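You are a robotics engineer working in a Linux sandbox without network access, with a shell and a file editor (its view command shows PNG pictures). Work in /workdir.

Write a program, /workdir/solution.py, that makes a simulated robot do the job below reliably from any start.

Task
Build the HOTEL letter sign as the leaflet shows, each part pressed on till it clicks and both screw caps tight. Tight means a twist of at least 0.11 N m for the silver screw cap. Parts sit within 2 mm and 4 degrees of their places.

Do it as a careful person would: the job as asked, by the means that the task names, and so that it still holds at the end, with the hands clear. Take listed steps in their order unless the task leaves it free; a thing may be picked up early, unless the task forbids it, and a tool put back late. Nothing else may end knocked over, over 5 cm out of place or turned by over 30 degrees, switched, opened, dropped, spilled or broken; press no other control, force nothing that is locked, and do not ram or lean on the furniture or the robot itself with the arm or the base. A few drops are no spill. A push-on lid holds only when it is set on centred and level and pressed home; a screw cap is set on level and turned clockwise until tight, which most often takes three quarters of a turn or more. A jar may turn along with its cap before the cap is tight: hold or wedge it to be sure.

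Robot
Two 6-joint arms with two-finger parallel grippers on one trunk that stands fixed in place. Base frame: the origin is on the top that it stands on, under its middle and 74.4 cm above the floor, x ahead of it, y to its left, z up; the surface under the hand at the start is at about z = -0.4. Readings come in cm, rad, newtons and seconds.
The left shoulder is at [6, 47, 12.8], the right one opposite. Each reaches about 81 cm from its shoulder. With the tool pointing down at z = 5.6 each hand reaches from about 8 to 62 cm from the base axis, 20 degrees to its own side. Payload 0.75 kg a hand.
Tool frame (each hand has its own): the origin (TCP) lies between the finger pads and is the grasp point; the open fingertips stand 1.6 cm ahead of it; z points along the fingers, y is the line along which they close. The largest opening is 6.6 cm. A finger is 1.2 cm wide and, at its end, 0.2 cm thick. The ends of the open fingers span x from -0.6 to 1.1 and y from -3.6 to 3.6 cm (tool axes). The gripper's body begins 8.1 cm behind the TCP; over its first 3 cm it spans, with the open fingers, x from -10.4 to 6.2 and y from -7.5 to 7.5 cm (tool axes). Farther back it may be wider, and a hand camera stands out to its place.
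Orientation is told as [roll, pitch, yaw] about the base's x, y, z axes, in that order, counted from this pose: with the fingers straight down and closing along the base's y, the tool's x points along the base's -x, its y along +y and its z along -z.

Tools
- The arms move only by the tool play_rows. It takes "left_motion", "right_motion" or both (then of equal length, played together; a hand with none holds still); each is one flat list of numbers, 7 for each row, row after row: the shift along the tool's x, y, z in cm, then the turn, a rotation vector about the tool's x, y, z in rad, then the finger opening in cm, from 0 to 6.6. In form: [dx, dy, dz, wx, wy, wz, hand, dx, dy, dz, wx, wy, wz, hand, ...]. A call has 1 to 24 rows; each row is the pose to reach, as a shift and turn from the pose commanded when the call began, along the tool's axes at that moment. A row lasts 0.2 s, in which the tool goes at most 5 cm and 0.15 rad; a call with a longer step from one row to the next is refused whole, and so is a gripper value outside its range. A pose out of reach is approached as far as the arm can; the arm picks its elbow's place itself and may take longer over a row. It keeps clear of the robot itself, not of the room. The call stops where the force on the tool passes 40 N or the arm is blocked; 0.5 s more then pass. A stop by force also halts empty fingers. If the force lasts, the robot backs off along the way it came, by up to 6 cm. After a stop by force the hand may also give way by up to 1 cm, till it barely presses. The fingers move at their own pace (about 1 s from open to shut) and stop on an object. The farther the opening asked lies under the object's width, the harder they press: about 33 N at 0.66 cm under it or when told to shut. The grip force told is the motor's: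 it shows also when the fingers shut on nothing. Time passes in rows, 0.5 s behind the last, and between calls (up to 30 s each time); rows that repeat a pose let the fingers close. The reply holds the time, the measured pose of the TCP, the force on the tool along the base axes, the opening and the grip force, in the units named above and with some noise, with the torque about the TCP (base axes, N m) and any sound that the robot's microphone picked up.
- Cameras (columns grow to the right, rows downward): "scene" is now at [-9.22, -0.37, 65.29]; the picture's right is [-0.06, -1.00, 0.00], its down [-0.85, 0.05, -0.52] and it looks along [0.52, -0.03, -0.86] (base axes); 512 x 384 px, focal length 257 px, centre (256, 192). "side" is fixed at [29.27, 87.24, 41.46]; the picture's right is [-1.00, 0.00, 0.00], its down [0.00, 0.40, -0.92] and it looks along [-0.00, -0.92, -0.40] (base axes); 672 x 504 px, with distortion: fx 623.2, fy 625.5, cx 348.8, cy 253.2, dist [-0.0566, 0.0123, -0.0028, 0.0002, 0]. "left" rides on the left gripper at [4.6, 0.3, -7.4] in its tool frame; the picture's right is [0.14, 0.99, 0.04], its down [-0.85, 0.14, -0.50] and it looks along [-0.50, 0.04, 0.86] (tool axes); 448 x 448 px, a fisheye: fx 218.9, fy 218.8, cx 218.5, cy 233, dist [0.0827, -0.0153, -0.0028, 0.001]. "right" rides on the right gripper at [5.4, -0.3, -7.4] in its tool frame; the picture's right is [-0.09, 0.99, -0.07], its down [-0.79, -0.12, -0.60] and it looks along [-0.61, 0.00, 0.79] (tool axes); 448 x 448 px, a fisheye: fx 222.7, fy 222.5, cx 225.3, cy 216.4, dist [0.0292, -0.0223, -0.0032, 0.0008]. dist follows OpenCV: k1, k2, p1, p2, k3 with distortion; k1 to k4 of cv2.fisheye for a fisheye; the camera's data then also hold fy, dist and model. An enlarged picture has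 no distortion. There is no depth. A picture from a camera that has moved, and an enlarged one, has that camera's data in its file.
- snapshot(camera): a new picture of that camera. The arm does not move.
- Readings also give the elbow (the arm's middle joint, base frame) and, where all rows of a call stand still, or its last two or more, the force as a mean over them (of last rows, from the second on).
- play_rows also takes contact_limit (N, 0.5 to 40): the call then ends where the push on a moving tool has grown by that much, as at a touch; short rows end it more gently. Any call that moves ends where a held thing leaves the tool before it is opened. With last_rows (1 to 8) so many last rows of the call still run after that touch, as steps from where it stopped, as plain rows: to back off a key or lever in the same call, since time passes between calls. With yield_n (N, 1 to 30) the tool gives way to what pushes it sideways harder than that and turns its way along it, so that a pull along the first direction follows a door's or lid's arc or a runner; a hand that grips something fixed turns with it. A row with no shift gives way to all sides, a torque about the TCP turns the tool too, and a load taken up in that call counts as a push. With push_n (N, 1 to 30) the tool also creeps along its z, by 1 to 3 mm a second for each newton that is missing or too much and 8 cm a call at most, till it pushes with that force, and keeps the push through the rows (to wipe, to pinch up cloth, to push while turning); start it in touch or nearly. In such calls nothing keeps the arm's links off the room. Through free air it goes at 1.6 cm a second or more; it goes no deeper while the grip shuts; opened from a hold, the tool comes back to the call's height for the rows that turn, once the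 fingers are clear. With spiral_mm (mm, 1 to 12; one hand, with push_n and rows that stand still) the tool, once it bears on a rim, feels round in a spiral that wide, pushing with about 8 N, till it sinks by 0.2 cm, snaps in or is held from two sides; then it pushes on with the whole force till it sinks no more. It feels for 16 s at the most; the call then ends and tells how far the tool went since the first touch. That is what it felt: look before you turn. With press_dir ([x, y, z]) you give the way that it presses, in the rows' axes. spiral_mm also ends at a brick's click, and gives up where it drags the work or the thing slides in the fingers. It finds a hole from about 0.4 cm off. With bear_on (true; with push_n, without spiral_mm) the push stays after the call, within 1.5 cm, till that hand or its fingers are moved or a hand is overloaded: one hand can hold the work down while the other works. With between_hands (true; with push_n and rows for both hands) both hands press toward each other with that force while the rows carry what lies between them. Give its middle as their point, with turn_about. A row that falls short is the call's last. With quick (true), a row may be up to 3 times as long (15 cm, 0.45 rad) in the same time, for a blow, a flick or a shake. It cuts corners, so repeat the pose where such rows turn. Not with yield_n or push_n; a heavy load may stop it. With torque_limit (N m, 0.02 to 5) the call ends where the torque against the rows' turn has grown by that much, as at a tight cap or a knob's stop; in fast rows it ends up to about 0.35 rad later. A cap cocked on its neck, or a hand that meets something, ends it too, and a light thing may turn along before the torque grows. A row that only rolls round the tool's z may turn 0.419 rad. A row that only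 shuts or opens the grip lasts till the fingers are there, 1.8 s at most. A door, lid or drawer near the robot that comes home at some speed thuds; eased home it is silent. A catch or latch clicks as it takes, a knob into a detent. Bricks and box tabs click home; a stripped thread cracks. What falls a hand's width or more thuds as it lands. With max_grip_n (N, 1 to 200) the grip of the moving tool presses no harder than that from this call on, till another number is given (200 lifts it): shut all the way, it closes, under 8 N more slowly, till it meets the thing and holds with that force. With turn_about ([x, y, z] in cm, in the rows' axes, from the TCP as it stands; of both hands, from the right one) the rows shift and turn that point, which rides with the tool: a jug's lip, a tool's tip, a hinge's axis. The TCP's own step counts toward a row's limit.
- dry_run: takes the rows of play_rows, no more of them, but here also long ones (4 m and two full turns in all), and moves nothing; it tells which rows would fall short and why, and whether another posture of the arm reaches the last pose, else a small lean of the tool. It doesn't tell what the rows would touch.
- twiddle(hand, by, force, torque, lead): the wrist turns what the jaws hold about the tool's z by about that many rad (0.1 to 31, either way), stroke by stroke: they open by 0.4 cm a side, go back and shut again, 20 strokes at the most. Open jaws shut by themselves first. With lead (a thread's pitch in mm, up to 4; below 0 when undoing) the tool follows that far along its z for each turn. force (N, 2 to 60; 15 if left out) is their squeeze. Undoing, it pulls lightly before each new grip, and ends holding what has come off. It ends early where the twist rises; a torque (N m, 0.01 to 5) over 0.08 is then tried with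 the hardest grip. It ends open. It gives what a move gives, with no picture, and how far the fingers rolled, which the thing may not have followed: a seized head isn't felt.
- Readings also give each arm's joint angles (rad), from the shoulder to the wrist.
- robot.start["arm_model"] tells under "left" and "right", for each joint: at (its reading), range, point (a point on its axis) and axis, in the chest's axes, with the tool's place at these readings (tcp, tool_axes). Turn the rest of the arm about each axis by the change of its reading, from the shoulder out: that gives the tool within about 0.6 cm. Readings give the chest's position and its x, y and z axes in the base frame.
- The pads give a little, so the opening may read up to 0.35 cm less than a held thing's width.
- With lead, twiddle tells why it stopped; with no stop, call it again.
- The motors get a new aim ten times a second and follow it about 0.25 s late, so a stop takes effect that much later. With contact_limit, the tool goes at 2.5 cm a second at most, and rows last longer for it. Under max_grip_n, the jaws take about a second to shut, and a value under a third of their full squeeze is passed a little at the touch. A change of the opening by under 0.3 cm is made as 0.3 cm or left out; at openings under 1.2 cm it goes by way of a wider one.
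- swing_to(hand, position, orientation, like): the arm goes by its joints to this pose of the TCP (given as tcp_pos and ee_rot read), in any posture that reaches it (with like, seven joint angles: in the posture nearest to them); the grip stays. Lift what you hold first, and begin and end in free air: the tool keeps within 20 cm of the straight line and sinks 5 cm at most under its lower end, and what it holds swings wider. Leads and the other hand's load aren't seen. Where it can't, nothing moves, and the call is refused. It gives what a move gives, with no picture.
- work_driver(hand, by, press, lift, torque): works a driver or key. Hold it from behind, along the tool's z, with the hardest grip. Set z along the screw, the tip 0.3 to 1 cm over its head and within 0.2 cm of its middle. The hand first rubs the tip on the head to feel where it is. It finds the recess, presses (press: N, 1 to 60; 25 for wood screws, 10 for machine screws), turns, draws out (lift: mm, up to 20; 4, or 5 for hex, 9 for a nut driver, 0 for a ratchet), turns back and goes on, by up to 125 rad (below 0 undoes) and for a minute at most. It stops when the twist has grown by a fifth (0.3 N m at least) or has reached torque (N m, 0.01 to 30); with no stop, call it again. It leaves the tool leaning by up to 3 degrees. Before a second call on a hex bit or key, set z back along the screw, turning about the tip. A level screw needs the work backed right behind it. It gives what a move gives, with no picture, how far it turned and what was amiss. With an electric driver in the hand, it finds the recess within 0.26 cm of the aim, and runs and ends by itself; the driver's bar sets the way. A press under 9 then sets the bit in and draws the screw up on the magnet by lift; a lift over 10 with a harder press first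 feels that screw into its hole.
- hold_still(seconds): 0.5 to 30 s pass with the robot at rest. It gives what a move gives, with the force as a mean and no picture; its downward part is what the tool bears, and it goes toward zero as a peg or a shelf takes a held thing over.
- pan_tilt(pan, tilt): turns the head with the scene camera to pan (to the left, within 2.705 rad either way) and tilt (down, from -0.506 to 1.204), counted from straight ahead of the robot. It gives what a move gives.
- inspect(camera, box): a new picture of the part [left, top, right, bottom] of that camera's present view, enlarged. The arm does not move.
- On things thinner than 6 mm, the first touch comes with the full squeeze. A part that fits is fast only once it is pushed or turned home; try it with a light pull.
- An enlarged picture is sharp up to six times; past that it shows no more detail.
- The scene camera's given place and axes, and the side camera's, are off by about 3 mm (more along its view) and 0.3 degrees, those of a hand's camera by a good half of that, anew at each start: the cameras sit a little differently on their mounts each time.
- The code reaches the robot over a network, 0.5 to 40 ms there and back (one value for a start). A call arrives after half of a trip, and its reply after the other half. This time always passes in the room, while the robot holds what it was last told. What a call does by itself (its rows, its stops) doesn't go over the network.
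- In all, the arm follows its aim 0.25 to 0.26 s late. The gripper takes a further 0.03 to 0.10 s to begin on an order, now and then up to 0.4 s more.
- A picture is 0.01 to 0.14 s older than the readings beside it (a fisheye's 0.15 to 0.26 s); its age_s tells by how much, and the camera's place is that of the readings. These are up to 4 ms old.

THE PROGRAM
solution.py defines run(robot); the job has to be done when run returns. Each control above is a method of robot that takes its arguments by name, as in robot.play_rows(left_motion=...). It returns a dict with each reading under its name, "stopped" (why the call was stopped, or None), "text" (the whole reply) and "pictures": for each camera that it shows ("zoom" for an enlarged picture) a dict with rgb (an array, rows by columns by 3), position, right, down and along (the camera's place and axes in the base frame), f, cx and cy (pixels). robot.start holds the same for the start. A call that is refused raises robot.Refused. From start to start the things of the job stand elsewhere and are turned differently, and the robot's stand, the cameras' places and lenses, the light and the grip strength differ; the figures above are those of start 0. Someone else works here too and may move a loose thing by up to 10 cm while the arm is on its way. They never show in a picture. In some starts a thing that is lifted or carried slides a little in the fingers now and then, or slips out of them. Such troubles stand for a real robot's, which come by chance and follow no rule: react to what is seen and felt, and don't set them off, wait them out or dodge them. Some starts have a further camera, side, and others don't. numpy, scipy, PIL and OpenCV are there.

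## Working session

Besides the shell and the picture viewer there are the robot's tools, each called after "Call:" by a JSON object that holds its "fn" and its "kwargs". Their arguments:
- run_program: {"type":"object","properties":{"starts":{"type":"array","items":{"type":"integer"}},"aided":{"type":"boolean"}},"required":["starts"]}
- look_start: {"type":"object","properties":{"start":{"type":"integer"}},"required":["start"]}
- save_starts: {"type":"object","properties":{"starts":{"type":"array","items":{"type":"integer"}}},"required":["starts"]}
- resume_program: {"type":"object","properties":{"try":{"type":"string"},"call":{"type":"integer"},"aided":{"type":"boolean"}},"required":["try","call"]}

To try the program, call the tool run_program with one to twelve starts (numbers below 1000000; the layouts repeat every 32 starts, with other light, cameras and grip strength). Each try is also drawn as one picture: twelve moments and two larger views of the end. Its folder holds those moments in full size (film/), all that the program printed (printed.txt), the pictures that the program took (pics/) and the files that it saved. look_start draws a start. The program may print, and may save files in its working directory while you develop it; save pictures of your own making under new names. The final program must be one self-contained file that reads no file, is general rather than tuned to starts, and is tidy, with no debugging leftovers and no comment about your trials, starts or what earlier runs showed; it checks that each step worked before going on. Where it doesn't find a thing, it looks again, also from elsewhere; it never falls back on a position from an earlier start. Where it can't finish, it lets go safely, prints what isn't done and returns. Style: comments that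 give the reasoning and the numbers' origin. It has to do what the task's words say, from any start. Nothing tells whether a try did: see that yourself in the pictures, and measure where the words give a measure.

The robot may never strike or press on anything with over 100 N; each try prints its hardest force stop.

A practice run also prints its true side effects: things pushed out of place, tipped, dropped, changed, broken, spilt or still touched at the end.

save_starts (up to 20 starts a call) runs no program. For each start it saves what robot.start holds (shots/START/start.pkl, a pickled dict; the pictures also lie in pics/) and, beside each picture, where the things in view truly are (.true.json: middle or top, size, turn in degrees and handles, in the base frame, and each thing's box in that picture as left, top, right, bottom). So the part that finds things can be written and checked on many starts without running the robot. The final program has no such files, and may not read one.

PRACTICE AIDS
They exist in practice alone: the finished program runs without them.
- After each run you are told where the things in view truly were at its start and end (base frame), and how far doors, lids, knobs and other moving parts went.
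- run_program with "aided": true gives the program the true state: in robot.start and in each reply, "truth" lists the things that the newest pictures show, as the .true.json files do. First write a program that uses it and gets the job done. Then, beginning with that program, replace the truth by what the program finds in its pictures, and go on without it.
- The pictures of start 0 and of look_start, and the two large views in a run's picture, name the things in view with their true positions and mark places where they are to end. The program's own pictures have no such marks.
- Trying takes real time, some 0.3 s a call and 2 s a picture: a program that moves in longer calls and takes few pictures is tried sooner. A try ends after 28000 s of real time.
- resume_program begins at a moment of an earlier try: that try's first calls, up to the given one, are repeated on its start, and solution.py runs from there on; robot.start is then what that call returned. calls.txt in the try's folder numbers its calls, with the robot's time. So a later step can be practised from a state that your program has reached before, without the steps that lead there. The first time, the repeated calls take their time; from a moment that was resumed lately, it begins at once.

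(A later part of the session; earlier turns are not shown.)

```bash
cd /workdir && cat src/g_*.py
```

```text
# --------------------------------------------------------------------------
# What is known about the bench
# --------------------------------------------------------------------------

KIT = ([("bar", "")] + [(kind, letter) for kind in ("block", "face") for letter in "EHOTL"]
       + [("module", "")] * 5 + [("cap", "")] * 2)  # in the order of search: least mistakable first


def rolled(T, quarters):
    """A module's or bar's pose, turned about its long axis."""
    return T @ pose(turn=(0, quarters * np.pi / 2, 0))


class Bench:
    """The plate, its surroundings, and the loose and the seated parts."""

    def __init__(self, view, plate, scale):
        self.scale, self.shapes = scale, kit_shapes(scale)
        self.plate = Body(self.shapes["plate", ""], plate, "plate")
        self.mat = Body(self.shapes["mat", ""], plate, "mat")
        self.room = surroundings(plate, scale)
        self.loose, self.seated, self.refuted = [], [], []
        self.level = plate[2, 3] - SIZE["plate_z"] * scale
        self.grey = np.median(view.sample(view.project(np.linspace((9, -30, 0), (9, 30, 0), 60))), 0)
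        self.floor = Relief(-9, [self.mat] + self.room).heights
        self.cluttered = 0
        survey = self.search(view, KIT[:11])
        pixels = survey.above.project(Relief.points(self.level))
        self.cluttered = survey.above.sample(pixels, survey.clutter(self.mat))

    def sign(self, but=None):
        return [body for body in [self.plate] + self.seated if body is not but]

    def things(self, but=None):
        return self.sign(but) + [part for part in self.loose if part is not but]

    def relief(self, but=None):
        """What a hand has to clear. Other people's things are taken to be 4 cm high."""
        return Relief(self.floor + 4 * self.cluttered, self.things(but))

    def missing(self):
        keys = list(KIT)
        for part in self.loose + self.seated:
            keys.remove((part.kind, part.letter))
        return keys

    def review(self, view):
        """Checks in a new panorama where everything is, and forgets what isn't there."""
        fit = fit_body(view, self.plate, self.things(self.plate), spread((0.3, 0.3, 0.01), (1e-4, 1e-4, 0.01)))
        if fit.score > 0.7:
            for body in self.sign()[::-1]:
                body.T = fit.T @ inv(self.plate.T) @ body.T
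        found = [self.find_again(view, part) for part in self.loose]
        self.loose = apart([pair for pair in found if pair[1] > least_score(pair[0])], 0)

    def unseat(self, part):
        self.seated.remove(part)
        self.loose.append(part)

    def find_again(self, view, part):
        """Like identify. A part left at its seat is more likely stuck in it than lying on it."""
        others = self.things(part)
        found, score = self.identify(view, part, others, Relief(self.floor, others))
        if part.seat is not None or score < least_score(part) + 0.1:
            propped = self.identify(view, part, others, None)
            if propped[1] > score + (0.1 if part.seat is None else -0.05):
                return propped
        return found, score

    def search(self, view, keys):
        """Looks for the missing parts: lying as usual, then on other faces. Only then
        does it take doubtful finds, and last of all parts that are propped up."""
        survey, found = Survey(view, self.level, self.grey), collections.defaultdict(list)
        survey.rule_out(self.things() + [self.mat] + self.room)
        survey.free &= Relief(self.cluttered, []).under(survey.floor) == 0
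        for way, key in itertools.product(("usual", "other", "doubtful", "propped"), dict.fromkeys(keys)):
            count = self.missing().count(key)
            if not count:
                continue
            part, others = Body(self.shapes[key], None, *key), self.things()
            ground = None if way == "propped" else Relief(self.floor, others)
            guesses = [] if way == "doubtful" else survey.guesses(part, way != "other")
            for T in guesses[:100 if part.kind == "module" and ground else 8]:
                # Twice not there for the hand camera: something else looks like the part.
                if sum(kind == part.kind and norm(T[:3, 3] - spot) < 1.5 for kind, spot in self.refuted) < 2:
                    guess, score = self.identify(view, part.at(T), others, ground)
                    found[key].append((guess, score - 0.1 * (not ground)))
                if len(apart(found[key], 0.8)) == count:
                    break
            new = apart(found[key], least_score(part) + 0.12 * (way in ("usual", "other")), self.loose)[:count]
            self.loose += new
            if new:
                survey.rule_out(new)
        return survey

    def refute(self, part):
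        self.loose.remove(part)
        self.refuted.append((part.kind, part.T[:3, 3]))

    def identify(self, view, part, others, ground):
        """Fits a part near where it is thought to lie, on the ground if one is given, and
        settles which way up it is. Gives the part as found and a score from 0 to 1."""
        def fitted(T):
            if ground:
                return fit_resting(view, part.at(T), others, ground)
            # Propped up, its ends may be 5 mm off in any direction.
            levers = norm(part.shape.half * (1 - np.eye(3)))
            return fit_body(view, part.at(T), others, spread(0.25, np.minimum(0.25, 0.5 / levers), T))

        fit, tops = fitted(part.T), part.tops
        if part.kind == "bar":
            other = fitted(rolled(fit.T, 1))
            if other.score > fit.score + 0.05 * tops[0]:
                fit, tops = other, np.zeros(4)
        if part.kind == "module":
            tops = seen_leds(view, part.at(fit.T), others, self.scale)
            # Unless seen otherwise, the LEDs are not underneath: that way it would rock.
            quarters = np.argmax(tops - [0.7 * (rolled(fit.T, k)[2, 2] < -0.7) for k in range(4)])
            if quarters:
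                fit, tops = fitted(rolled(fit.T, quarters)), np.roll(tops, -quarters)
        part = part.at(fit.T)
        part.tops = tops
        core = apply(part.T, part.shape.core)
        pixels = view.project(core[~hidden(view.T[:3, 3], core, others)])
        tint = tints(view.sample(pixels[view.shows(pixels)]), self.grey)[part.kind]
        return part, fit.score * ramp(tint.sum() / (len(tint) + 1), 0.2, 0.6) * ramp(fit.count, 5, 20)


def least_score(part):
    """Parts score over 0.8 and chance under 0.65, but a cap mirrors the ground and shows faintly."""
    return 0.45 if part.kind == "cap" else 0.68


def apart(found, least, known=()):
    """Of (part, score) pairs, the good parts that overlap no known or better one, best first."""
    parts = []
    for part, score in sorted(found, key=lambda pair: -pair[1]):
        if score > least and all(other.distance(part.points()).min() > -0.2
                                 and norm(gap(other.T, part.T)[:3]) > 1 for other in [*known, *parts]):
            parts.append(part)
    return parts


def seen_leds(view, module, others, scale):
    """Updates what is known of a module's faces. The LEDs are yellower than what is on
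    either side of them: by a factor of e seen from the front, still by 5 % seen edge on."""
    eye, tops = view.T[:3, 3], module.tops.copy()
    spots = scale * np.array([(x, side * SIZE["led_y"] + y, SIZE["module_z"] / 2 + 0.06)
                              for side in (-1, 1) for y in (-0.6, -0.12, 0.12, 0.6)
                              for x in (-0.15, 0, 0.15)])
    for k in range(4):
        T = rolled(module.T, k)
        points = apply(T, spots)
        pixels = view.project(points)
        clear = (view.shows(pixels) & ~hidden(eye, points, others)).reshape(2, -1).all(1)
        r, g, b = np.log(view.sample(pixels).reshape(2, 4, 3, 3).mean(2) + 10).T
        if clear.any():
            yellow = ([-0.5, 0.5, 0.5, -0.5] @ ((r + g) / 2 - b))[clear].min()
            facing = T[:3, 2] @ unit(eye - points.mean(0))
            if yellow > 0.035 + 0.3 * max(facing, 0):
                tops[k] += ramp(facing, -0.12, 0.2) * (1 - tops[k])
            else:
                tops[k] -= ramp(facing, 0, 0.3) * (1 + tops[k])
    return tops


def fit_resting(view, body, others, ground, shift=0.25, turn=0.07):
    """Fits a part that lies on something, level or tipped over an edge.

    A picture tells distance poorly, so the part is slid along the line of
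    sight until it touches the ground.
    """
    def outline(T):
        # Shrunk a little, so that what merely stands beside it doesn't count.
        arms = body.shape.points[::2] @ T[:3, :3].T
        return arms - 0.2 * unit(arms * [1, 1, 0])

    def grounded(T):
        ways = np.arange(-3, 6, 0.02)[:, None] * (T - view.T)[:3, 3] / (T - view.T)[2, 3]
        points = T[:3, 3] + outline(T) + ways[:, None]
        return pose(ways[((ground.under(points) > points[..., 2]).sum(1) <= 1).argmax()]) @ T

    T = grounded(levelled(body.T))
    arms = outline(T)
    heights = ground.under(T[:3, 3] + arms)
    fit = fit_body(view, body.at(T), others, spread((shift, shift, 0.01), (0.003, 0.003, turn)))
    if np.ptp(heights) > 0.2:
        # It takes the slope that lets its centre of mass lie lowest; that is near its middle.
        slopes = np.mgrid[-0.6:0.61:0.03, -0.6:0.61:0.03].reshape(2, -1).T
        middle = (heights - arms[:, 2] - slopes @ arms[:, :2].T).max(1)
        for a, b in {tuple(slopes[np.argmin(middle + slopes @ arm[:2] * 0.3)]) for arm in arms[::9]}:
            if np.hypot(a, b) > 0.05:
                tipped = fit_body(view, body.at(grounded(moved(T, np.r_[0, 0, 0, b, -a, 0]))), others,
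                                  spread((shift, shift, 0.01), (0.05, 0.05, turn)))
                tipped.score -= 0.02
                fit = max(fit, tipped, key=lambda f: f.score)
    fit.T = grounded(fit.T)
    return fit
```

```bash
cd /workdir && cat src/c_*.py src/d_*.py
```

```text
# --------------------------------------------------------------------------
# Fitting shapes to the edges in pictures
# --------------------------------------------------------------------------

def hidden(eye, points, bodies):
    """Which points have one of the bodies between them and the eye."""
    out = np.zeros(len(points), bool)
    # The rays end 0.5 mm early, so that a face doesn't hide its own edge.
    ways = unit(points - eye)
    rays = points - eye - 0.05 * ways
    for body in bodies:
        near = np.flatnonzero(norm(np.cross(ways, body.T[:3, 3] - eye)) < body.shape.radius)
        if len(near):
            out[near] |= body.entry(eye, rays[near]) < 1
    return out


def visible_edges(view, bodies, others=(), spacing=3.0):
    """Points and tangents of the bodies' edges that the view can show."""
    eye, points, tangents = view.T[:3, 3], [], []
    for body in bodies:
        shape, R = body.shape, body.T[:3, :3]
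        p, t, normals = body.points(), shape.tangents @ R.T, shape.normals @ R.T
        sight = unit(eye - p)
        front = np.einsum("nfi,ni->nf", normals, sight) > 0
        outline, crease = front[:, 0] != front[:, 1], front.all(1)
        keep = np.select([shape.kinds == OUTER, shape.kinds == SMOOTH],
                         [outline | crease, outline], crease)
        pixels = view.project(p)
        along = view.project(p + t) - pixels
        # Thin the points to the spacing (golden-ratio steps spread them evenly).
        keep &= np.arange(len(p)) * 0.618034 % 1 < norm(along) / spacing
        keep &= view.shows(pixels)
        # The two edges of a face that looks 1 to 3 px wide blur into one
        # between them, so neither is used.
        across = (view.project(p[:, None] + 0.1 * shape.spans @ R.T) - pixels[:, None]) * 10
        width = abs(np.einsum("nfi,ni->nf", across, unit(along)[:, ::-1] * [1, -1]))
        keep &= ~(front & (width > 1) & (width < 3)).any(1) | (shape.kinds >= SMOOTH)
        keep[keep] = ~hidden(eye, p[keep], list(bodies) + list(others))
        if shape.bevel:
            corner = normals.sum(1) * (shape.kinds == OUTER)[:, None]
            side = unit(np.cross(t, sight))
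            side *= np.sign((side * corner).sum(1))[:, None]
            p = p + shape.bevel * (np.where(outline[:, None], side, unit(corner)) - corner)
        points.append(p[keep])
        tangents.append(unit(t[keep]))
    return np.vstack(points), np.vstack(tangents)


def in_picture(view, points, tangents):
    pixels = view.project(points)
    return pixels, unit(view.project(points + 0.01 * tangents) - pixels)


def edge_rates(view, T, points, tangents):
    """As in_picture, and how fast each edge moves sideways as T shifts and turns."""
    pixels, along = in_picture(view, points, tangents)
    shifts = (view.project(points[:, None] + 0.01 * np.eye(3)) - pixels[:, None]) * 100
    rate = np.einsum("nki,ni->nk", shifts, along[:, ::-1] * [1, -1])
    return pixels, along, np.c_[rate, np.cross(points - T[:3, 3], rate)]


def nearest_edges(view, pixels, along, reach):
    """For each point, the offset (px) to the likeliest edge across it, and its strength."""
    across = along[:, ::-1] * [1, -1]
    offsets = np.arange(-reach - 2, reach + 2.1, 0.5)
    spots = (pixels[:, None, None] + offsets[:, None, None] * across[:, None, None]
             + np.array([-1.5, 0, 1.5])[:, None] * along[:, None, None])
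    profile = view.sample(spots).mean(2)
    slope = norm(profile[:, 4:] + profile[:, 3:-1] - profile[:, 1:-3] - profile[:, :-4]) / 3
    before, here, after = slope[:, :-2], slope[:, 1:-1], slope[:, 2:]
    place = offsets[3:-3] + 0.25 * (before - after) / np.minimum(before + after - 2 * here, -1e-6)
    # Edges count by their contrast, so that shade doesn't weaken them.
    contrast = here / (profile.mean((1, 2))[:, None] + 30)
    strength = contrast ** 2 / (contrast ** 2 + 0.06 ** 2) * (here >= before) * (here > after)
    best = (strength * contrast ** 0.3 * np.exp(-(place / reach) ** 2)).argmax(1)
    rows = np.arange(len(best))
    return np.clip(place[rows, best], -reach - 1, reach + 1), strength[rows, best]


class Fit:
    """A pose, its standard errors, and the share and number of edge points that agree."""

    def __init__(self, T, information, score, count):
        self.T, self.score, self.count = T, score, count
        self.information = information
        self.error = np.sqrt(np.diag(np.linalg.inv(information + 1e-6 * np.eye(6))))


def refine(sights, T, prior, stiffness, reaches=(5, 4, 3, 2, 2, 2)):
    """Moves the pose T until its edges lie on those in the pictures.

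    sights: (view, points, tangents), the edges given in T's own frame.
    stiffness: the inverse covariance of gap(prior, T).
    """
    for reach in reaches:
        information, pull, agreement = np.zeros((6, 6)), np.zeros(6), [np.zeros(0)]
        for view, points, tangents in sights:
            if not len(points):
                continue
            pixels, along, rate = edge_rates(view, T, apply(T, points), tangents @ T[:3, :3].T)
            offset, strength = nearest_edges(view, pixels, along, reach)
            strength = strength * view.shows(pixels)
            # A point is taken as good to 1 px: neighbours share most of their error.
            weight = strength / (1 + (offset / (0.55 * reach)) ** 2) ** 2
            information += rate.T @ (rate * weight[:, None])
            pull += rate.T @ (weight * offset)
            agreement.append(np.minimum(1, 1.5 * strength) * np.exp(-(offset / 1.3) ** 4))
        step = np.linalg.solve(information + stiffness, pull + stiffness @ gap(T, prior))
        T = moved(T, step)
    agreement = np.concatenate(agreement)
    return Fit(T, information, agreement.sum() / max(len(agreement), 1), agreement.sum())


def doubled(along):
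    x, y = along[..., 0], along[..., 1]
    return np.stack([x * x - y * y, 2 * x * y], -1)


def spread(shift, turn, axes=np.eye(3)):
    """A pose's covariance from standard deviations (one number, or one for each axis)."""
    root = np.kron(np.eye(2), axes[:3, :3]) * np.r_[np.broadcast_to(shift, 3), np.broadcast_to(turn, 3)]
    return root @ root.T


def match(view, T, points, tangents, covariance, tries=4):
    """Like refine, but first combs through all poses that the covariance allows."""
    prior, starts = T, [T]
    some = np.linspace(0, len(points) - 1, min(len(points), 120)).astype(int)
    arms, t = points[some] @ T[:3, :3].T, tangents[some] @ T[:3, :3].T
    if len(some) >= 6:
        # Find the six independent ways to be off, and how many pixels each makes.
        root = np.linalg.cholesky(covariance)
        rate = edge_rates(view, T, arms + T[:3, 3], t)[2] @ root
        _, pixels, ways = np.linalg.svd(rate / np.sqrt(len(some)), full_matrices=False)
        # Cover 2.5 standard deviations either way at about 2 px.
        count = int(min(np.prod(np.maximum(1, 2.5 * pixels)), 12000))
        if count > 3:
            draws = np.random.default_rng(0).uniform(-2.5, 2.5, (2 * count, 6)) * (pixels > 0.4)
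            steps = draws @ ways @ root.T
            scores = np.concatenate([agreements(view, T[:3, 3], arms, t, chunk)
                                     for chunk in np.array_split(steps, count // 500 + 1)])
            for _ in range(tries):
                best = scores.argmax()
                if scores[best] > 0:
                    starts.append(moved(T, steps[best]))
                scores[norm((draws - draws[best]) * pixels) < 2.5] = -1
    stiffness = np.linalg.inv(covariance)
    fits = [refine([(view, points, tangents)], start, prior, stiffness) for start in starts]
    return max(fits, key=lambda f: f.count - gap(prior, f.T) @ stiffness @ gap(prior, f.T) / 2)


def agreements(view, origin, arms, tangents, steps):
    """How well edges lie along the picture's after each of many small steps."""
    turns = steps[:, None, 3:]
    swing = np.cross(turns, arms)
    points = origin + steps[:, None, :3] + arms + swing + np.cross(turns, swing) / 2
    pixels, along = in_picture(view, points, tangents + np.cross(turns, tangents))
    return (view.sample(pixels, view.field) * doubled(along)).sum(2).mean(1)


def own_edges(view, body, others):
    """A body's visible edges in its own frame."""
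    points, tangents = visible_edges(view, [body], others)
    return apply(inv(body.T), points), tangents @ body.T[:3, :3]


def fit_body(view, body, others, covariance):
    """Fits a body's pose; a second pass takes the edges that show from where it then is."""
    T = match(view, body.T, *own_edges(view, body, others), covariance).T
    return refine([(view, *own_edges(view, body.at(T), others))], T, body.T,
                  np.linalg.inv(covariance), (3, 2, 2))


# --------------------------------------------------------------------------
# The arms
# --------------------------------------------------------------------------

DOWN = np.diag([-1.0, 1.0, -1.0])                  # the tool's axes at roll = pitch = yaw = 0


def spun(axis, angle):
    c, s = np.cos(angle), np.sin(angle)
    if axis == "x":
        return np.array([[1, 0, 0], [0, c, -s], [0, s, c]])
    if axis == "y":
        return np.array([[c, 0, s], [0, 1, 0], [-s, 0, c]])
    return np.array([[c, -s, 0], [s, c, 0], [0, 0, 1]])


class Chain:
    """One arm's kinematics: waist, shoulder, elbow, forearm roll, wrist bend, wrist roll.

    With all angles at zero the arm points straight up, and the joints turn
    about z, y, y, z, y, z. Lengths and ranges come from the robot's model.
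    """

    def __init__(self, model, chest):
        points = np.array(model["point"]) + chest
        tool = pose(np.array(model["tcp"]) + chest, turn_of(np.array(model["tool_axes"]).T))
        self.shoulder = points[1]
        self.links = norm(np.diff([points[1], points[3], points[5], tool[:3, 3]], axis=0))
        real = [0, 1, 3, 4, 5, 6]                  # the model's third joint is a dummy
        q = self.angles(tool)
        signs = np.sign((self.frames(q)[1] * np.array(model["axis"])[real]).sum(1))
        room = np.array(model["range"])[real] - np.array(model["at"])[real, None]
        self.limits = np.sort(q[:, None] + signs[:, None] * room)

    def frames(self, q):
        """The tool's pose, and each joint's axis and place."""
        R, p, axes, places = np.eye(3), self.shoulder, [], []
        lengths = (0, self.links[0], self.links[1], 0, self.links[2], 0)
        for axis, angle, length in zip("zyyzyz", q, lengths):
            R = R @ spun(axis, angle)
            axes.append(R[:, "xyz".index(axis)])
            places.append(p)
            p = p + length * R[:, 2]
        return pose(p, R), np.array(axes), np.array(places)

    def tool(self, q):
        return self.frames(q)[0]

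    def jacobian(self, q, point=None):
        T, axes, places = self.frames(q)
        return np.c_[np.cross(axes, (T[:3, 3] if point is None else point) - places), axes].T

    def leverage(self, q):
        """The lever (cm) that the hand's weight, some 12 cm behind the TCP, has on each joint."""
        T, axes, places = self.frames(q)
        arms = T[:3, 3] - 12 * T[:3, 2] - places
        return axes[:, 1] * arms[:, 0] - axes[:, 0] * arms[:, 1]

    def angles(self, T, least_bend=0.0):
        """The joint angles for a tool pose, or for each of many."""
        upper, fore, hand = self.links
        x, y, z = (T[..., :3, 3] - hand * T[..., :3, 2] - self.shoulder).T
        waist = np.arctan2(y, x)
        elbow = np.arccos(np.clip((x * x + y * y + z * z - upper ** 2 - fore ** 2)
                                  / (2 * upper * fore), -1, np.cos(least_bend)))
        shoulder = (np.arctan2(np.hypot(x, y), z)
                    - np.arctan2(fore * np.sin(elbow), upper + fore * np.cos(elbow)))
        # The rows of the tool's rotation, taken into the forearm's axes.
        a, b, c = (T[..., k, :3].T for k in range(3))
        a, b = a * np.cos(waist) + b * np.sin(waist), b * np.cos(waist) - a * np.sin(waist)
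        pitch = shoulder + elbow
        a, c = a * np.cos(pitch) - c * np.sin(pitch), c * np.cos(pitch) + a * np.sin(pitch)
        return np.array([waist, shoulder, elbow, np.arctan2(b[2], a[2]),
                         np.arccos(np.clip(c[2], -1, 1)), np.arctan2(c[1], -c[0])]).T

    def strain(self, poses):
        """0 for easy poses, up to 1 for a stretched arm or wrist, infinite beyond that."""
        q = self.angles(poses)
        spare = np.minimum(q - self.limits[:, 0], self.limits[:, 1] - q)
        easy = (spare > (0.2, 0.08, 0.2, 1.0, 0.12, 0.3)).all(1) & (q[:, 2] > 0.45) & (q[:, 4] > 0.35)
        return np.where(easy, ramp(q[:, 2], 0.8, 0.45) ** 2 + ramp(q[:, 4], 0.7, 0.35)
                        + 0.04 * abs(q[:, 5]), np.inf)


def read_pose(reply, hand):
    roll, pitch, yaw = reply[hand + "_ee_rot"]
    return pose(reply[hand + "_tcp_pos"],
                spun("z", yaw) @ spun("y", pitch) @ spun("x", roll) @ DOWN)


def roll_pitch_yaw(T):
    R = T[:3, :3] @ DOWN
    return [np.arctan2(R[2, 1], R[2, 2]), -np.arcsin(R[2, 0]), np.arctan2(R[1, 0], R[0, 0])]


class Calibration:
    """Learns from the hand camera where the tool truly is (a Kalman filter).

    The readings are off by several degrees, but in an orderly way: each joint
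    has an offset and bends with its load. The rest of the state ties the base
    to the scene camera's picture of the bench, which is shifted, tilted and
    (as the kit's size is only estimated) scaled about that camera.
    """

    PARTS = dict(offset=[0.035] * 6, bend=[0.02] * 6, shift=[0.6] * 3, tilt=[0.003] * 3,
                 scale=[0.012], tool=[0.1] * 3 + [0.004] * 3, local=[0.08] * 3 + [0.004] * 3)

    def __init__(self, chain, mount, eye):
        self.chain, self.mount, self.eye = chain, mount, eye
        self.deviations = np.concatenate(list(self.PARTS.values()))
        self.state, self.covariance = 0 * self.deviations, np.diag(self.deviations ** 2)
        self.last_q = np.zeros(6)

    def poses(self, q, state=None):
        """The true poses of the tool and of its camera."""
        offset, bend, shift, tilt, scale, tool, local = np.split(
            self.state if state is None else state, (6, 12, 15, 18, 19, 25))
        T = self.chain.tool(q + offset + bend * self.chain.leverage(q) / 40)
        p = T[:3, 3]
        shift = shift + np.cross(tilt, p - self.chain.shoulder) + scale * (p - self.eye)
        T = moved(T, np.r_[shift, tilt] + local) @ pose(tool[:3], tool[3:])
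        return T, T @ pose(self.mount[:3, 3] * (1 + scale), self.mount[:3, :3])

    def angles(self, T):
        """The readings at which the tool is truly at T, or as near as the arm gets."""
        read = T
        for _ in range(5):
            q = self.chain.angles(read, 0.2)
            read = self.chain.tool(q) @ inv(self.poses(q)[0]) @ T
        return np.clip(self.chain.angles(read, 0.2), *(self.chain.limits + (0.04, -0.04)).T)

    def _rates(self, q):
        camera = self.poses(q)[1]
        return np.array([gap(camera, self.poses(q, self.state + step)[1]) / 1e-3
                         for step in 1e-3 * np.eye(len(self.state))]).T

    def expect(self, q):
        """The camera's pose and its covariance. What was learnt locally fades with distance."""
        keep = np.ones(len(self.state))
        keep[-6:] = 0.9 * np.exp(-norm(q - self.last_q) / 0.5)
        self.state, self.last_q = self.state * keep, q
        self.covariance = (self.covariance * np.outer(keep, keep)
                           + np.diag((1 - keep ** 2) * self.deviations ** 2))
        H = self._rates(q)
        return self.poses(q)[1], H @ self.covariance @ H.T

    def learn(self, q, camera, information):
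        H, P = self._rates(q), self.covariance
        S = H @ P @ H.T
        for _ in range(3):
            self.state = self.state + P @ H.T @ np.linalg.solve(S, gap(self.poses(q)[1], camera))
        self.covariance = P - P @ H.T @ np.linalg.solve(np.eye(6) + information @ S, information) @ H @ P
```

```bash
cd /workdir && cat src/e_*.py src/f_*.py
```

```text
# A finger's cross-sections (x0, x1, inner y, outer y, z) in the tool's frame,
# y counted from half the opening; measured in the hand and side cameras'
# pictures. The fingers meet at their tips only.
FINGER = [(-0.15, 0.85, 0.0, 0.1, 1.55), (-0.7, 1.15, 0.15, 0.78, 0.05),
          (-1.82, 1.75, 0.46, 2.15, -3.0), (-2.4, 2.5, 0.6, 2.7, -4.6), (-2.4, 2.6, 0.6, 2.7, -8.1)]
TIP = np.array([0.35, 0.0, 1.55])                  # midway between the fingertips
WIDEST = 6.6
# Each joint sticks until its aim is about this far away (measured in small steps).
DEAD_BAND = np.array([0.008, 0.02, -0.02, 0.008, 0.008, 0.012])
STIFFNESS = np.array([3440, 21200, 18200, 800, 2960, 800])  # N cm/rad, measured by pressing
ROUND = np.array([(np.cos(1.3 * i), np.sin(1.3 * i), 0) for i in range(18)])  # rows; a turn a second


def finger_corners(opening, side):
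    """The corners of one finger's cross-sections, inner ones first."""
    return np.array([[(x, side * (opening / 2 + y), z) for y in (y0, y1) for x in (x0, x1)]
                     for x0, x1, y0, y1, z in FINGER])


def hand_points(opening):
    """Points on the last 4.5 cm of the fingers, and coarser ones on the rest of the hand."""
    ends, rest = [], []
    for side in (-1, 1):
        corners = finger_corners(opening, side)
        rings = np.hstack([corners, (corners[:, ::2] + corners[:, 1::2]) / 2])
        ends += [*np.linspace(rings[0], rings[1], 5)[:-1], *np.linspace(rings[1], rings[2], 5)]
        rest += list(corners[3:])
    # The body, as the task gives it, and the camera's housing.
    outline = np.array(rectangle(-2.1, 0, 8.3, 7.5))
    outline = np.linspace(outline, np.roll(outline, 1, 0), 9)[1:].reshape(-1, 2)
    rest += [np.insert(outline, 2, -8.1, 1), np.insert(outline[::2], 2, -14, 1),
             np.linspace((7.2, -2.4, -6.1), (7.2, 2.4, -6.1), 3)]
    return np.vstack(ends), np.vstack(rest)


def backed(T, distance):
    return T @ pose((0, 0, -distance))


class Mishap(Exception):
    """Things are not as expected: time to let go, look over the bench and try anew."""


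class Listener:
    """Passes calls on to the robot, and counts the catches heard to take and to come loose."""

    def __init__(self, robot):
        self.robot, self.start = robot, robot.start
        self.clicks = self.pops = 0

    def __getattr__(self, control):
        def call(**arguments):
            try:
                reply = getattr(self.robot, control)(**arguments)
            except self.robot.Refused as refusal:
                raise Mishap(str(refusal)) from refusal
            heard = str(reply.get("heard"))
            self.clicks += heard.count("snap") + heard.count("click")
            self.pops += heard.count("pop")
            return reply
        return call


class Arm:
    """Moves one arm, and knows where its tool truly is."""

    def __init__(self, robot, name):
        self.robot, self.name = robot, name
        start = robot.start
        self.chain = Chain(start["arm_model"][name], np.array(start["chest position"]))
        # Drawn in like this, it hides nothing from the scene camera.
        self.rest = pose(self.chain.shoulder + (19, 0, 13), DOWN)
        self.calibrated = False
        self.held = self.hold = self.grip = None   # the part in hand, its pose there, its width
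        self.note(robot.hold_still(seconds=0.5))
        self.aim, self.opening = self.q, min(self.width, WIDEST)
        mount = inv(self.chain.tool(self.q)) @ self.snapshot().T
        self.calibration = Calibration(self.chain, mount, np.array(start["pictures"]["scene"]["position"]))

    def note(self, reply):
        self.force, self.torque = (np.array(reply[self.name + key]) for key in ("_contact_force", "_ft_torque"))
        self.q = self.chain.angles(read_pose(reply, self.name))
        self.width = reply[self.name + "_gripper_width"]
        return reply

    @property
    def T(self):
        return self.calibration.poses(self.q)[0]

    def snapshot(self):
        return View(self.robot.snapshot(camera=self.name)["pictures"][self.name])

    def find_mount(self):
        """Corrects the camera's place on the hand by the outline of the open fingers."""
        view = self.snapshot()
        view.T = self.calibration.mount
        lines = []
        for side in (-1, 1):
            tip, _, root = finger_corners(self.width, side)[:3]
            lines += [(tip[0], root[0], 20), (tip[3], root[3], 20), (tip[0], tip[1], 6)]
        points = np.vstack([a + np.linspace(0.12, 0.8, n)[:, None] * (b - a) for a, b, n in lines])
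        tangents = np.vstack([[unit(b - a)] * n for a, b, n in lines])
        fit = match(view, np.eye(4), points, tangents, spread(0.2, 1e-4))
        if fit.score > 0.5:
            self.calibration.mount = inv(fit.T) @ view.T
        return fit.score > 0.5

    def picture(self):
        """A picture of the hand camera, without the fingers and the lens's black corners."""
        view = self.snapshot()
        view.T = self.calibration.mount
        view.usable[:] = 0
        cv2.circle(view.usable, np.int32(view.centre), int(1.2 * view.f[0]), 1, -1)
        for side in (-1, 1):
            corners = finger_corners(self.width, side)
            for a, b in zip(corners, corners[1:]):
                slices = view.project(np.linspace(a, b, 5))
                for pair in zip(slices, slices[1:]):
                    cv2.fillConvexPoly(view.usable, cv2.convexHull(np.int32(np.vstack(pair).round())), 0)
        view.usable = cv2.erode(view.usable, np.ones((7, 7)), borderValue=0)
        view.T = self.calibration.poses(self.q)[1]
        return view

    def look(self, landmarks, others=()):
        """Takes a picture and finds the camera's pose from the things in it."""
        view = self.picture()
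        view.T, covariance = self.calibration.expect(self.q)
        expected, origin = view.T, pose(view.T[:3, 3])
        T = origin
        for first in (True, False):
            points, tangents = visible_edges(view, landmarks, others)
            view.T, points = expected, points - origin[:3, 3]
            fit = (match(view, T, points, tangents, 2 * covariance) if first else
                   refine([(view, points, tangents)], T, origin, np.linalg.inv(2 * covariance), (3, 2, 2)))
            T = fit.T
            view.T = origin @ inv(T) @ expected
        view.fit, view.surprise = fit, gap(expected, view.T)
        if fit.score > 0.5:
            self.calibration.learn(self.q, view.T, fit.information / 2)
        else:
            view.T = expected
        return view

    def aim_for(self, q):
        """The aim that makes up for gravity's sag (fitted to the readings)."""
        upper, fore = np.sin(q[1]), np.sin(q[1] + q[2])
        return q - np.array([0, 0.016 * upper + 0.011 * fore, 0.0087 * fore, 0, 0, 0])

    def swing(self, q):
        """Goes to an absolute pose, after which the robot's aim is known exactly."""
        T = self.chain.tool(self.aim_for(q))
        self.note(self.robot.swing_to(hand=self.name, position=T[:3, 3].tolist(),
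                                      orientation=list(map(float, roll_pitch_yaw(T)))))
        self.aim = self.aim_for(q)

    def play(self, aims, opening=None, step=4.5):
        """Plays rows through these joint aims, with more between them where a step (cm) is too long."""
        self.opening = self.opening if opening is None else float(np.clip(opening, 0, WIDEST))
        path = []
        for a, b in zip([self.aim, *aims], aims):
            for n in itertools.count(int(abs(b - a).max() / 0.145) + 1):
                tools = [self.chain.tool(q) for q in np.linspace(a, b, n + 1)]
                sizes = norm(np.reshape(list(map(gap, tools, tools[1:])), (n, 2, 3)))
                if (sizes < (step, 0.145)).all():
                    break
            path += list(np.linspace(a, b, n + 1)[1:])
        for chunk in np.array_split(path, (len(path) + 23) // 24):
            back = inv(self.chain.tool(self.aim))
            rows = [np.r_[gap(pose(), back @ self.chain.tool(aim)), self.opening] for aim in chunk]
            reply = self.note(self.robot.play_rows(**{self.name + "_motion": np.ravel(rows).tolist()}))
            if reply["stopped"] or "out of reach" in reply["text"]:
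                self.aim = self.q                  # as the robot has it after a stop
                if "left the tool" in reply["text"]:
                    self.held = None
                raise Mishap(reply["stopped"] or "out of reach")
            self.aim = chunk[-1]
            if self.robot.pops:
                raise Mishap("a fitted part has come loose")

    def go(self, poses, opening=None, step=2.0):
        aims = [self.aim_for(self.calibration.angles(T)) for T in poses]
        # The last row stands still: the hand camera's pictures are 0.25 s old.
        self.play(aims + aims[-1:], opening, step)

    def travel(self, goal, relief, load=(), opening=None):
        """Goes to a pose over all that is in the way: low with a load, in case it slips;
        without one high enough to clear a part that someone has moved there."""
        points = np.vstack([*hand_points(self.width), *hand_points(opening or self.width), *load])
        start = self.T
        clearance = 1.6 if load or norm((goal - start)[:2, 3]) < 6 else 4
        for height in min(start[2, 3], goal[2, 3]) + np.arange(0, 25, 1.5):
            ends = [raised(T, max(0, height - T[2, 3])) for T in (start, goal)]
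            path = np.linspace(*map(self.calibration.angles, ends), 40)
            poses = np.array([self.calibration.poses(q)[0] for q in path])
            room = relief.headroom(apply(poses, points), 1.25)
            if room.min() > clearance:
                break
        self.go([T for T, end in zip(ends, (start, goal)) if T[2, 3] > end[2, 3]] + [goal], opening, 4.0)

    def settle(self, T, within, tries, opening=None, give_up=np.inf):
        """Brings the tool to T, and tells how far off it is. The aim runs ahead by
        the joints' dead band, then swings through it and dies down, which leaves
        them near its middle; what remains is taken off the next try's aim."""
        q = self.calibration.angles(T)
        aim = self.aim_for(q)
        fading = np.array([1.5, -1.3, 1.1, -0.9, 0.7, -0.5, 0])[:, None]
        ahead = np.clip(3 * (q - self.q), -0.7 * abs(DEAD_BAND), 0.7 * abs(DEAD_BAND))
        approach = list(np.linspace(self.aim_for(self.q), aim, 4)[[1, 2, 3, 3]] + ahead)
        for attempt in range(tries):
            self.play(approach + list(aim + fading * DEAD_BAND), opening)
            error = norm(gap(self.T, T) * [1, 1, 0.5, 3, 3, 6])
            if not within < error < give_up:
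                break
            aim, approach = aim + (q - self.q) / (attempt + 1.5), []
        return error

    def tip_rates(self, q):
        return self.chain.jacobian(q, apply(self.chain.tool(q), TIP))

    def lower(self, distance, force):
        """Lowers onto something by the shoulder alone: the other joints stay stuck,
        so nothing drifts sideways."""
        lever = -self.tip_rates(self.q)[2, 1]
        aim = self.aim.copy()
        aim[1] = self.aim_for(self.q)[1] + DEAD_BAND[1] + distance / lever + force * lever / STIFFNESS[1]
        self.play([*np.linspace(self.aim, aim, 7)[1:], aim])

    def push(self, forces, aim):
        """Plays rows that add these forces (N) at the fingertips to what the aim brings."""
        self.play(list(aim + forces @ self.tip_rates(self.q)[:3] / STIFFNESS))

    def stir(self):
        """Pushes round and round with a growing force, while the wrist rolls to and fro by a degree."""
        forces = np.linspace([1], [3.3], len(ROUND)) * ROUND
        rolls = np.outer(0.03 * np.sin(0.8 * np.arange(len(ROUND))), np.eye(6)[5])
        self.push(np.pad(forces, ((0, 2), (0, 0))), self.aim + np.pad(rolls, ((0, 2), (0, 0))))

    def slide(self, shifts):
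        """Pushes so that the fingertips, unless held up, make these level shifts."""
        rates = self.tip_rates(self.q)[:2]
        forces = np.array(shifts)[:, :2] @ np.linalg.inv(rates / STIFFNESS @ rates.T)
        self.push(np.insert(forces, 2, 0, 1), self.aim)

    def release(self, retreat=3.5):
        self.held = None
        self.play([self.aim] * 2, self.width + SLACK + 0.1)
        self.go([backed(self.T, retreat)])

    def offset_from(self, T):
        """How far the held part is from a pose."""
        return (self.T @ self.hold - T)[:3, 3]


# --------------------------------------------------------------------------
# Finding things with the scene camera
# --------------------------------------------------------------------------

TABLE_Z = -0.4                                     # roughly, as the task gives it
MAT_Z = 0.8                                        # the wooden mat's thickness
BENCH = np.array([(68, 60, 3), (68, -56, 3), (4, 36, 0), (4, -36, 0), (30, 66, 0), (30, -60, 0)])
SIDES = [pose(turn=np.pi / 2 * np.array(quarters)) for quarters in  # the six ways to lie
         ((0, 0, 0), (0, 1, 0), (1, 0, 0), (0, -1, 0), (-1, 0, 0), (2, 0, 0))]


def panorama(robot):
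    """Enlarged pictures of the whole bench, joined to one of about 15 px/cm."""
    whole = View(robot.snapshot(camera="scene")["pictures"]["scene"])
    size = np.array(whole.rgb.shape[1::-1])
    tile = size / min(6, 1150 / whole.f[0])
    corners = np.clip(whole.project(BENCH), 0, size)
    low, high = corners.min(0), corners.max(0)
    lefts, tops = (np.linspace(low[k], high[k] - tile[k], int(np.ceil((high - low)[k] / tile[k])))
                   for k in (0, 1))
    return joined([robot.inspect(camera="scene", box=[x, y, x + tile[0], y + tile[1]])
                   ["pictures"]["zoom"] for y in tops for x in lefts])


def joined(tiles):
    """The tiles share their camera and differ only in where its axis meets them."""
    centres = np.array([(tile["cx"], tile["cy"]) for tile in tiles])
    shifts = centres.max(0) - centres
    size = np.int32(shifts.max(0) + np.shape(tiles[0]["rgb"])[1::-1])
    total = 0
    for tile, shift in zip(tiles, shifts):
        rgb = np.asarray(tile["rgb"], np.float32)
        total = total + cv2.warpAffine(np.dstack([rgb, np.ones_like(rgb[..., 0])]),
                                       np.c_[np.eye(2), shift], size)
    view = View(dict(tiles[0], cx=centres[:, 0].max(), cy=centres[:, 1].max(),
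                     rgb=total[..., :3] / np.maximum(total[..., 3:], 1e-6)))
    view.usable = cv2.erode(np.uint8(total[..., 3] > 0.5), np.ones((5, 5)), borderValue=0)
    return view


def find_plate(view):
    """The plate's pose and the kit's scale, or None. Also levels the view by the plate."""
    r, g, b = cv2.split(cv2.GaussianBlur(view.rgb, (0, 0), 1))
    blue = np.uint8((b > 1.25 * r) & (b > 1.15 * g))
    outlines = cv2.findContours(blue, cv2.RETR_EXTERNAL, cv2.CHAIN_APPROX_NONE)[0]
    if not outlines:
        return None
    top = TABLE_Z + MAT_Z + SIZE["plate_z"]
    rim = view.on_level(max(outlines, key=cv2.contourArea)[:, 0], top)
    (x, y), (a, b), angle = cv2.minAreaRect(np.float32(rim[:, :2]))
    # One picture can't tell a small plate from a far one, so a plate of medium
    # size is fitted at the distance where it looks right, and then slid along
    # the line of sight, and scaled, until it lies on the mat.
    eye = view.T[:3, 3]
    middle = eye + ((x, y, top) - eye) * (2 * SIZE["plate_x"] + 0.3) / max(a, b)
    yaw = np.radians(angle if a > b else angle + 90)
    shape, fits = plate_shape().done(), []
    for turn in (0, np.pi):
        plate = Body(shape, flat(*middle, yaw + turn))
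        plate.T = fit_body(view, plate, [], spread((0.3, 0.3, 0.8), 0.005, view.T)).T
        fits.append(fit_body(view, plate, [], spread(0.3, 0.01)))
    fit = max(fits, key=lambda f: f.score)
    if fit.score < 0.7:
        return None
    view.T = levelled(fit.T) @ inv(fit.T) @ view.T
    eye = view.T[:3, 3]
    scale = (top - eye[2]) / (fit.T[2, 3] - eye[2])
    return flat(*(eye + scale * (fit.T[:3, 3] - eye)), yaw_of(fit.T)), scale


def surroundings(plate, scale):
    """Boxes round the table, the leaflet, the head's pole and the arms' feet."""
    def solid(T, *sides):
        return Body(Shape(1).box(*sides).done(), T, "room")
    table = raised(plate, -(SIZE["plate_z"] + SIZE["mat_z"]) * scale)
    leaflet = plate @ pose((0, SIZE["leaflet_y"] * scale, -1.3), (-SIZE["leaflet_lean"], 0, 0))
    x = SIZE["leaflet_x"] * scale
    things = [solid(table, -120, 120, -60, 80, -5, 0), solid(leaflet, -x, x, 0, 8, -5, 31),
              solid(pose(), -6, 5.5, -5.5, 5.5, -2, 3), solid(pose(), -12, 2.5, -3, 3, 0, 20)]
    for foot in (pose((6, 47, 0)), pose((6, -47, 0))):
        things += [solid(foot, -10.4, 10.4, -10.4, 10.4, -2, 2), solid(foot, -8, 8, -8, 8, 0, 18)]
    return things


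def tints(rgb, grey):
    """How much (0 to 1) colours look like each kind of part, given the table's grey.

    In logarithms, green over blue is 0.2 to 0.4 on the mat and above 0.65 on a
    face; red over green is above 0.8 on the bar; red over blue is about 0.5 on
    the mat, -0.5 on the plate, and near 0 on what is white, grey or silver.
    """
    r, g, b = np.moveaxis(np.log((rgb + 10) / (grey + 10)), -1, 0)
    red, plain = ramp(r - g, 0.45, 0.7), ramp(np.maximum(abs(r - b), abs(r - g)), 0.38, 0.2)
    return dict(bar=red, face=ramp(g - b, 0.42, 0.6) * (1 - red), block=plain,
                module=np.maximum(plain, ramp(g - b, 0.42, 0.6) * 0.5), cap=0.6 + 0.4 * plain)


def resting_turns(kind, letter, usual):
    """Orientations to try: on the faces a part is laid out on, or on the others."""
    first, then, step = dict(module=((0, 1), (2,), 10), bar=((0,), (1,), 2),
                             cap=((0,), (1,), 180 if usual else 12)).get(kind, ((0,), range(1, 6), 6))
    yaws = np.radians(np.arange(0, 360 if letter in ("T", "E", "L") else 180, step))
    return [flat(0, 0, 0, yaw) @ SIDES[i] for i in (first if usual else then) for yaw in yaws]


class Survey:
    """Searches a panorama for parts: first coarsely in a view from straight above."""

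    DENSITY, TILE, MARGIN = 5, 70, 56              # px/cm; px; px, for half a bar

    def __init__(self, view, level, grey):
        self.view, self.level = view, level
        eye = view.T[:3, 3]
        # 70 x 140 cm of the table, and the margin.
        size = np.array([10, 5]) * self.TILE + 2 * self.MARGIN
        cx, cy = size / 2 + self.DENSITY * (np.array([4, 36]) - eye[1::-1])
        self.above = View(dict(rgb=np.zeros((1, 1, 3)), position=eye, right=(0, -1, 0),
                               down=(-1, 0, 0), along=-UP, cx=cx, cy=cy,
                               f=self.DENSITY * (eye[2] - level)))
        self.floor = self.above.on_level(np.stack(np.meshgrid(*map(np.arange, size)), -1), level)
        pixels = view.project(self.floor)
        rgb = view.sample(pixels, cv2.GaussianBlur(view.rgb, (0, 0), 1.0))
        self.free = view.shows(pixels)
        self.field = edge_field(rgb, 0.5, 0.025)
        self.tints = tints(rgb, grey)

    def rule_out(self, bodies):
        """Blanks what these things hide, and their edges."""
        edges = self.above.project(visible_edges(self.view, bodies, spacing=1)[0])
        for pixel in np.int32(edges.round()):
            cv2.circle(self.field, pixel, 2, 0, -1)
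        points = self.floor[self.free] + 0.1 * UP
        self.free[self.free] = ~np.concatenate([hidden(self.view.T[:3, 3], part, bodies)
                                                for part in np.array_split(points, 20)])

    def clutter(self, mat):
        """Where things lie that are too large for parts: over 3 cm wide and 90 cm2."""
        odd = (self.tints["block"] < 0.8) | (cv2.blur(norm(self.field), (11, 11)) > 0.3)
        odd &= self.free & (mat.distance(self.floor) > 1)
        odd = cv2.morphologyEx(np.uint8(odd), cv2.MORPH_OPEN, np.ones((3 * self.DENSITY,) * 2))
        labels = cv2.connectedComponents(odd)[1]
        odd &= (np.bincount(labels.ravel()) > 90 * self.DENSITY ** 2)[labels]
        return cv2.dilate(odd, np.ones((7, 7)))

    def guesses(self, part, usual):
        """Poses at which the part's outline and colour fit, best first."""
        tint = np.where(self.free, self.tints[part.kind], 0.3).astype(np.float32)
        field = self.field * self.free[..., None]
        n, found = self.TILE, []
        maps = np.stack([field[..., 0], field[..., 1], tint])
        windows = np.lib.stride_tricks.sliding_window_view(maps, (n, n), (1, 2))
        busy = (tint > 0.7) & (norm(field) > 0.15)
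        turns = resting_turns(part.kind, part.letter, usual)
        for top, left in itertools.product(*(range(self.MARGIN, side - self.MARGIN, n)
                                             for side in tint.shape)):
            if busy[top - 10:top + n + 10, left - 10:left + n + 10].sum() < 10:
                continue
            middle = np.array([left, top]) + n // 2
            poses, scores = [], []
            for turn in turns:
                height = self.level - apply(turn, part.shape.points)[:, 2].min()
                poses.append(pose(self.above.on_level(middle, height)) @ turn)
                layers, spots, weights = self._template(part.at(poses[-1]))
                spots = spots - n // 2
                scores.append(np.tensordot(weights, windows[layers, spots[:, 1], spots[:, 0]], 1))
            which, best = np.argmax(scores, 0), np.max(scores, 0)
            for row, column in np.argwhere(best == cv2.dilate(best, np.ones((9, 9)))):
                found.append((best[row, column], (left + column, top + row), poses[which[row, column]]))
        found.sort(key=lambda guess: -guess[0])
        kept = []
        for _, pixel, T in found[:120]:
            T = pose(self.above.on_level(pixel, T[2, 3]), T[:3, :3])
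            if all(norm(gap(T, other)) > 0.8 for other in kept):
                kept.append(T)
        return kept

    def _template(self, body):
        shape, R, points = body.shape, body.T[:3, :3], body.points()
        front = np.einsum("nfi,ni->nf", shape.normals @ R.T, self.above.T[:3, 3] - points) > 0
        keep = np.flatnonzero((front[:, 0] != front[:, 1]) | front.all(1) & (shape.kinds == OUTER))
        keep = keep[np.linspace(0, len(keep) - 1, 60).astype(int)]
        pixels, along = in_picture(self.above, points[keep], unit(shape.tangents[keep] @ R.T))
        inside = self.above.project(apply(body.T, shape.core[:16]))
        return (np.repeat([0, 1, 2], [60, 60, len(inside)]),
                np.int32(np.vstack([pixels, pixels, inside]).round()),
                np.float32(np.r_[doubled(along).T.ravel() / 60, np.ones(len(inside)) / len(inside)]))
```

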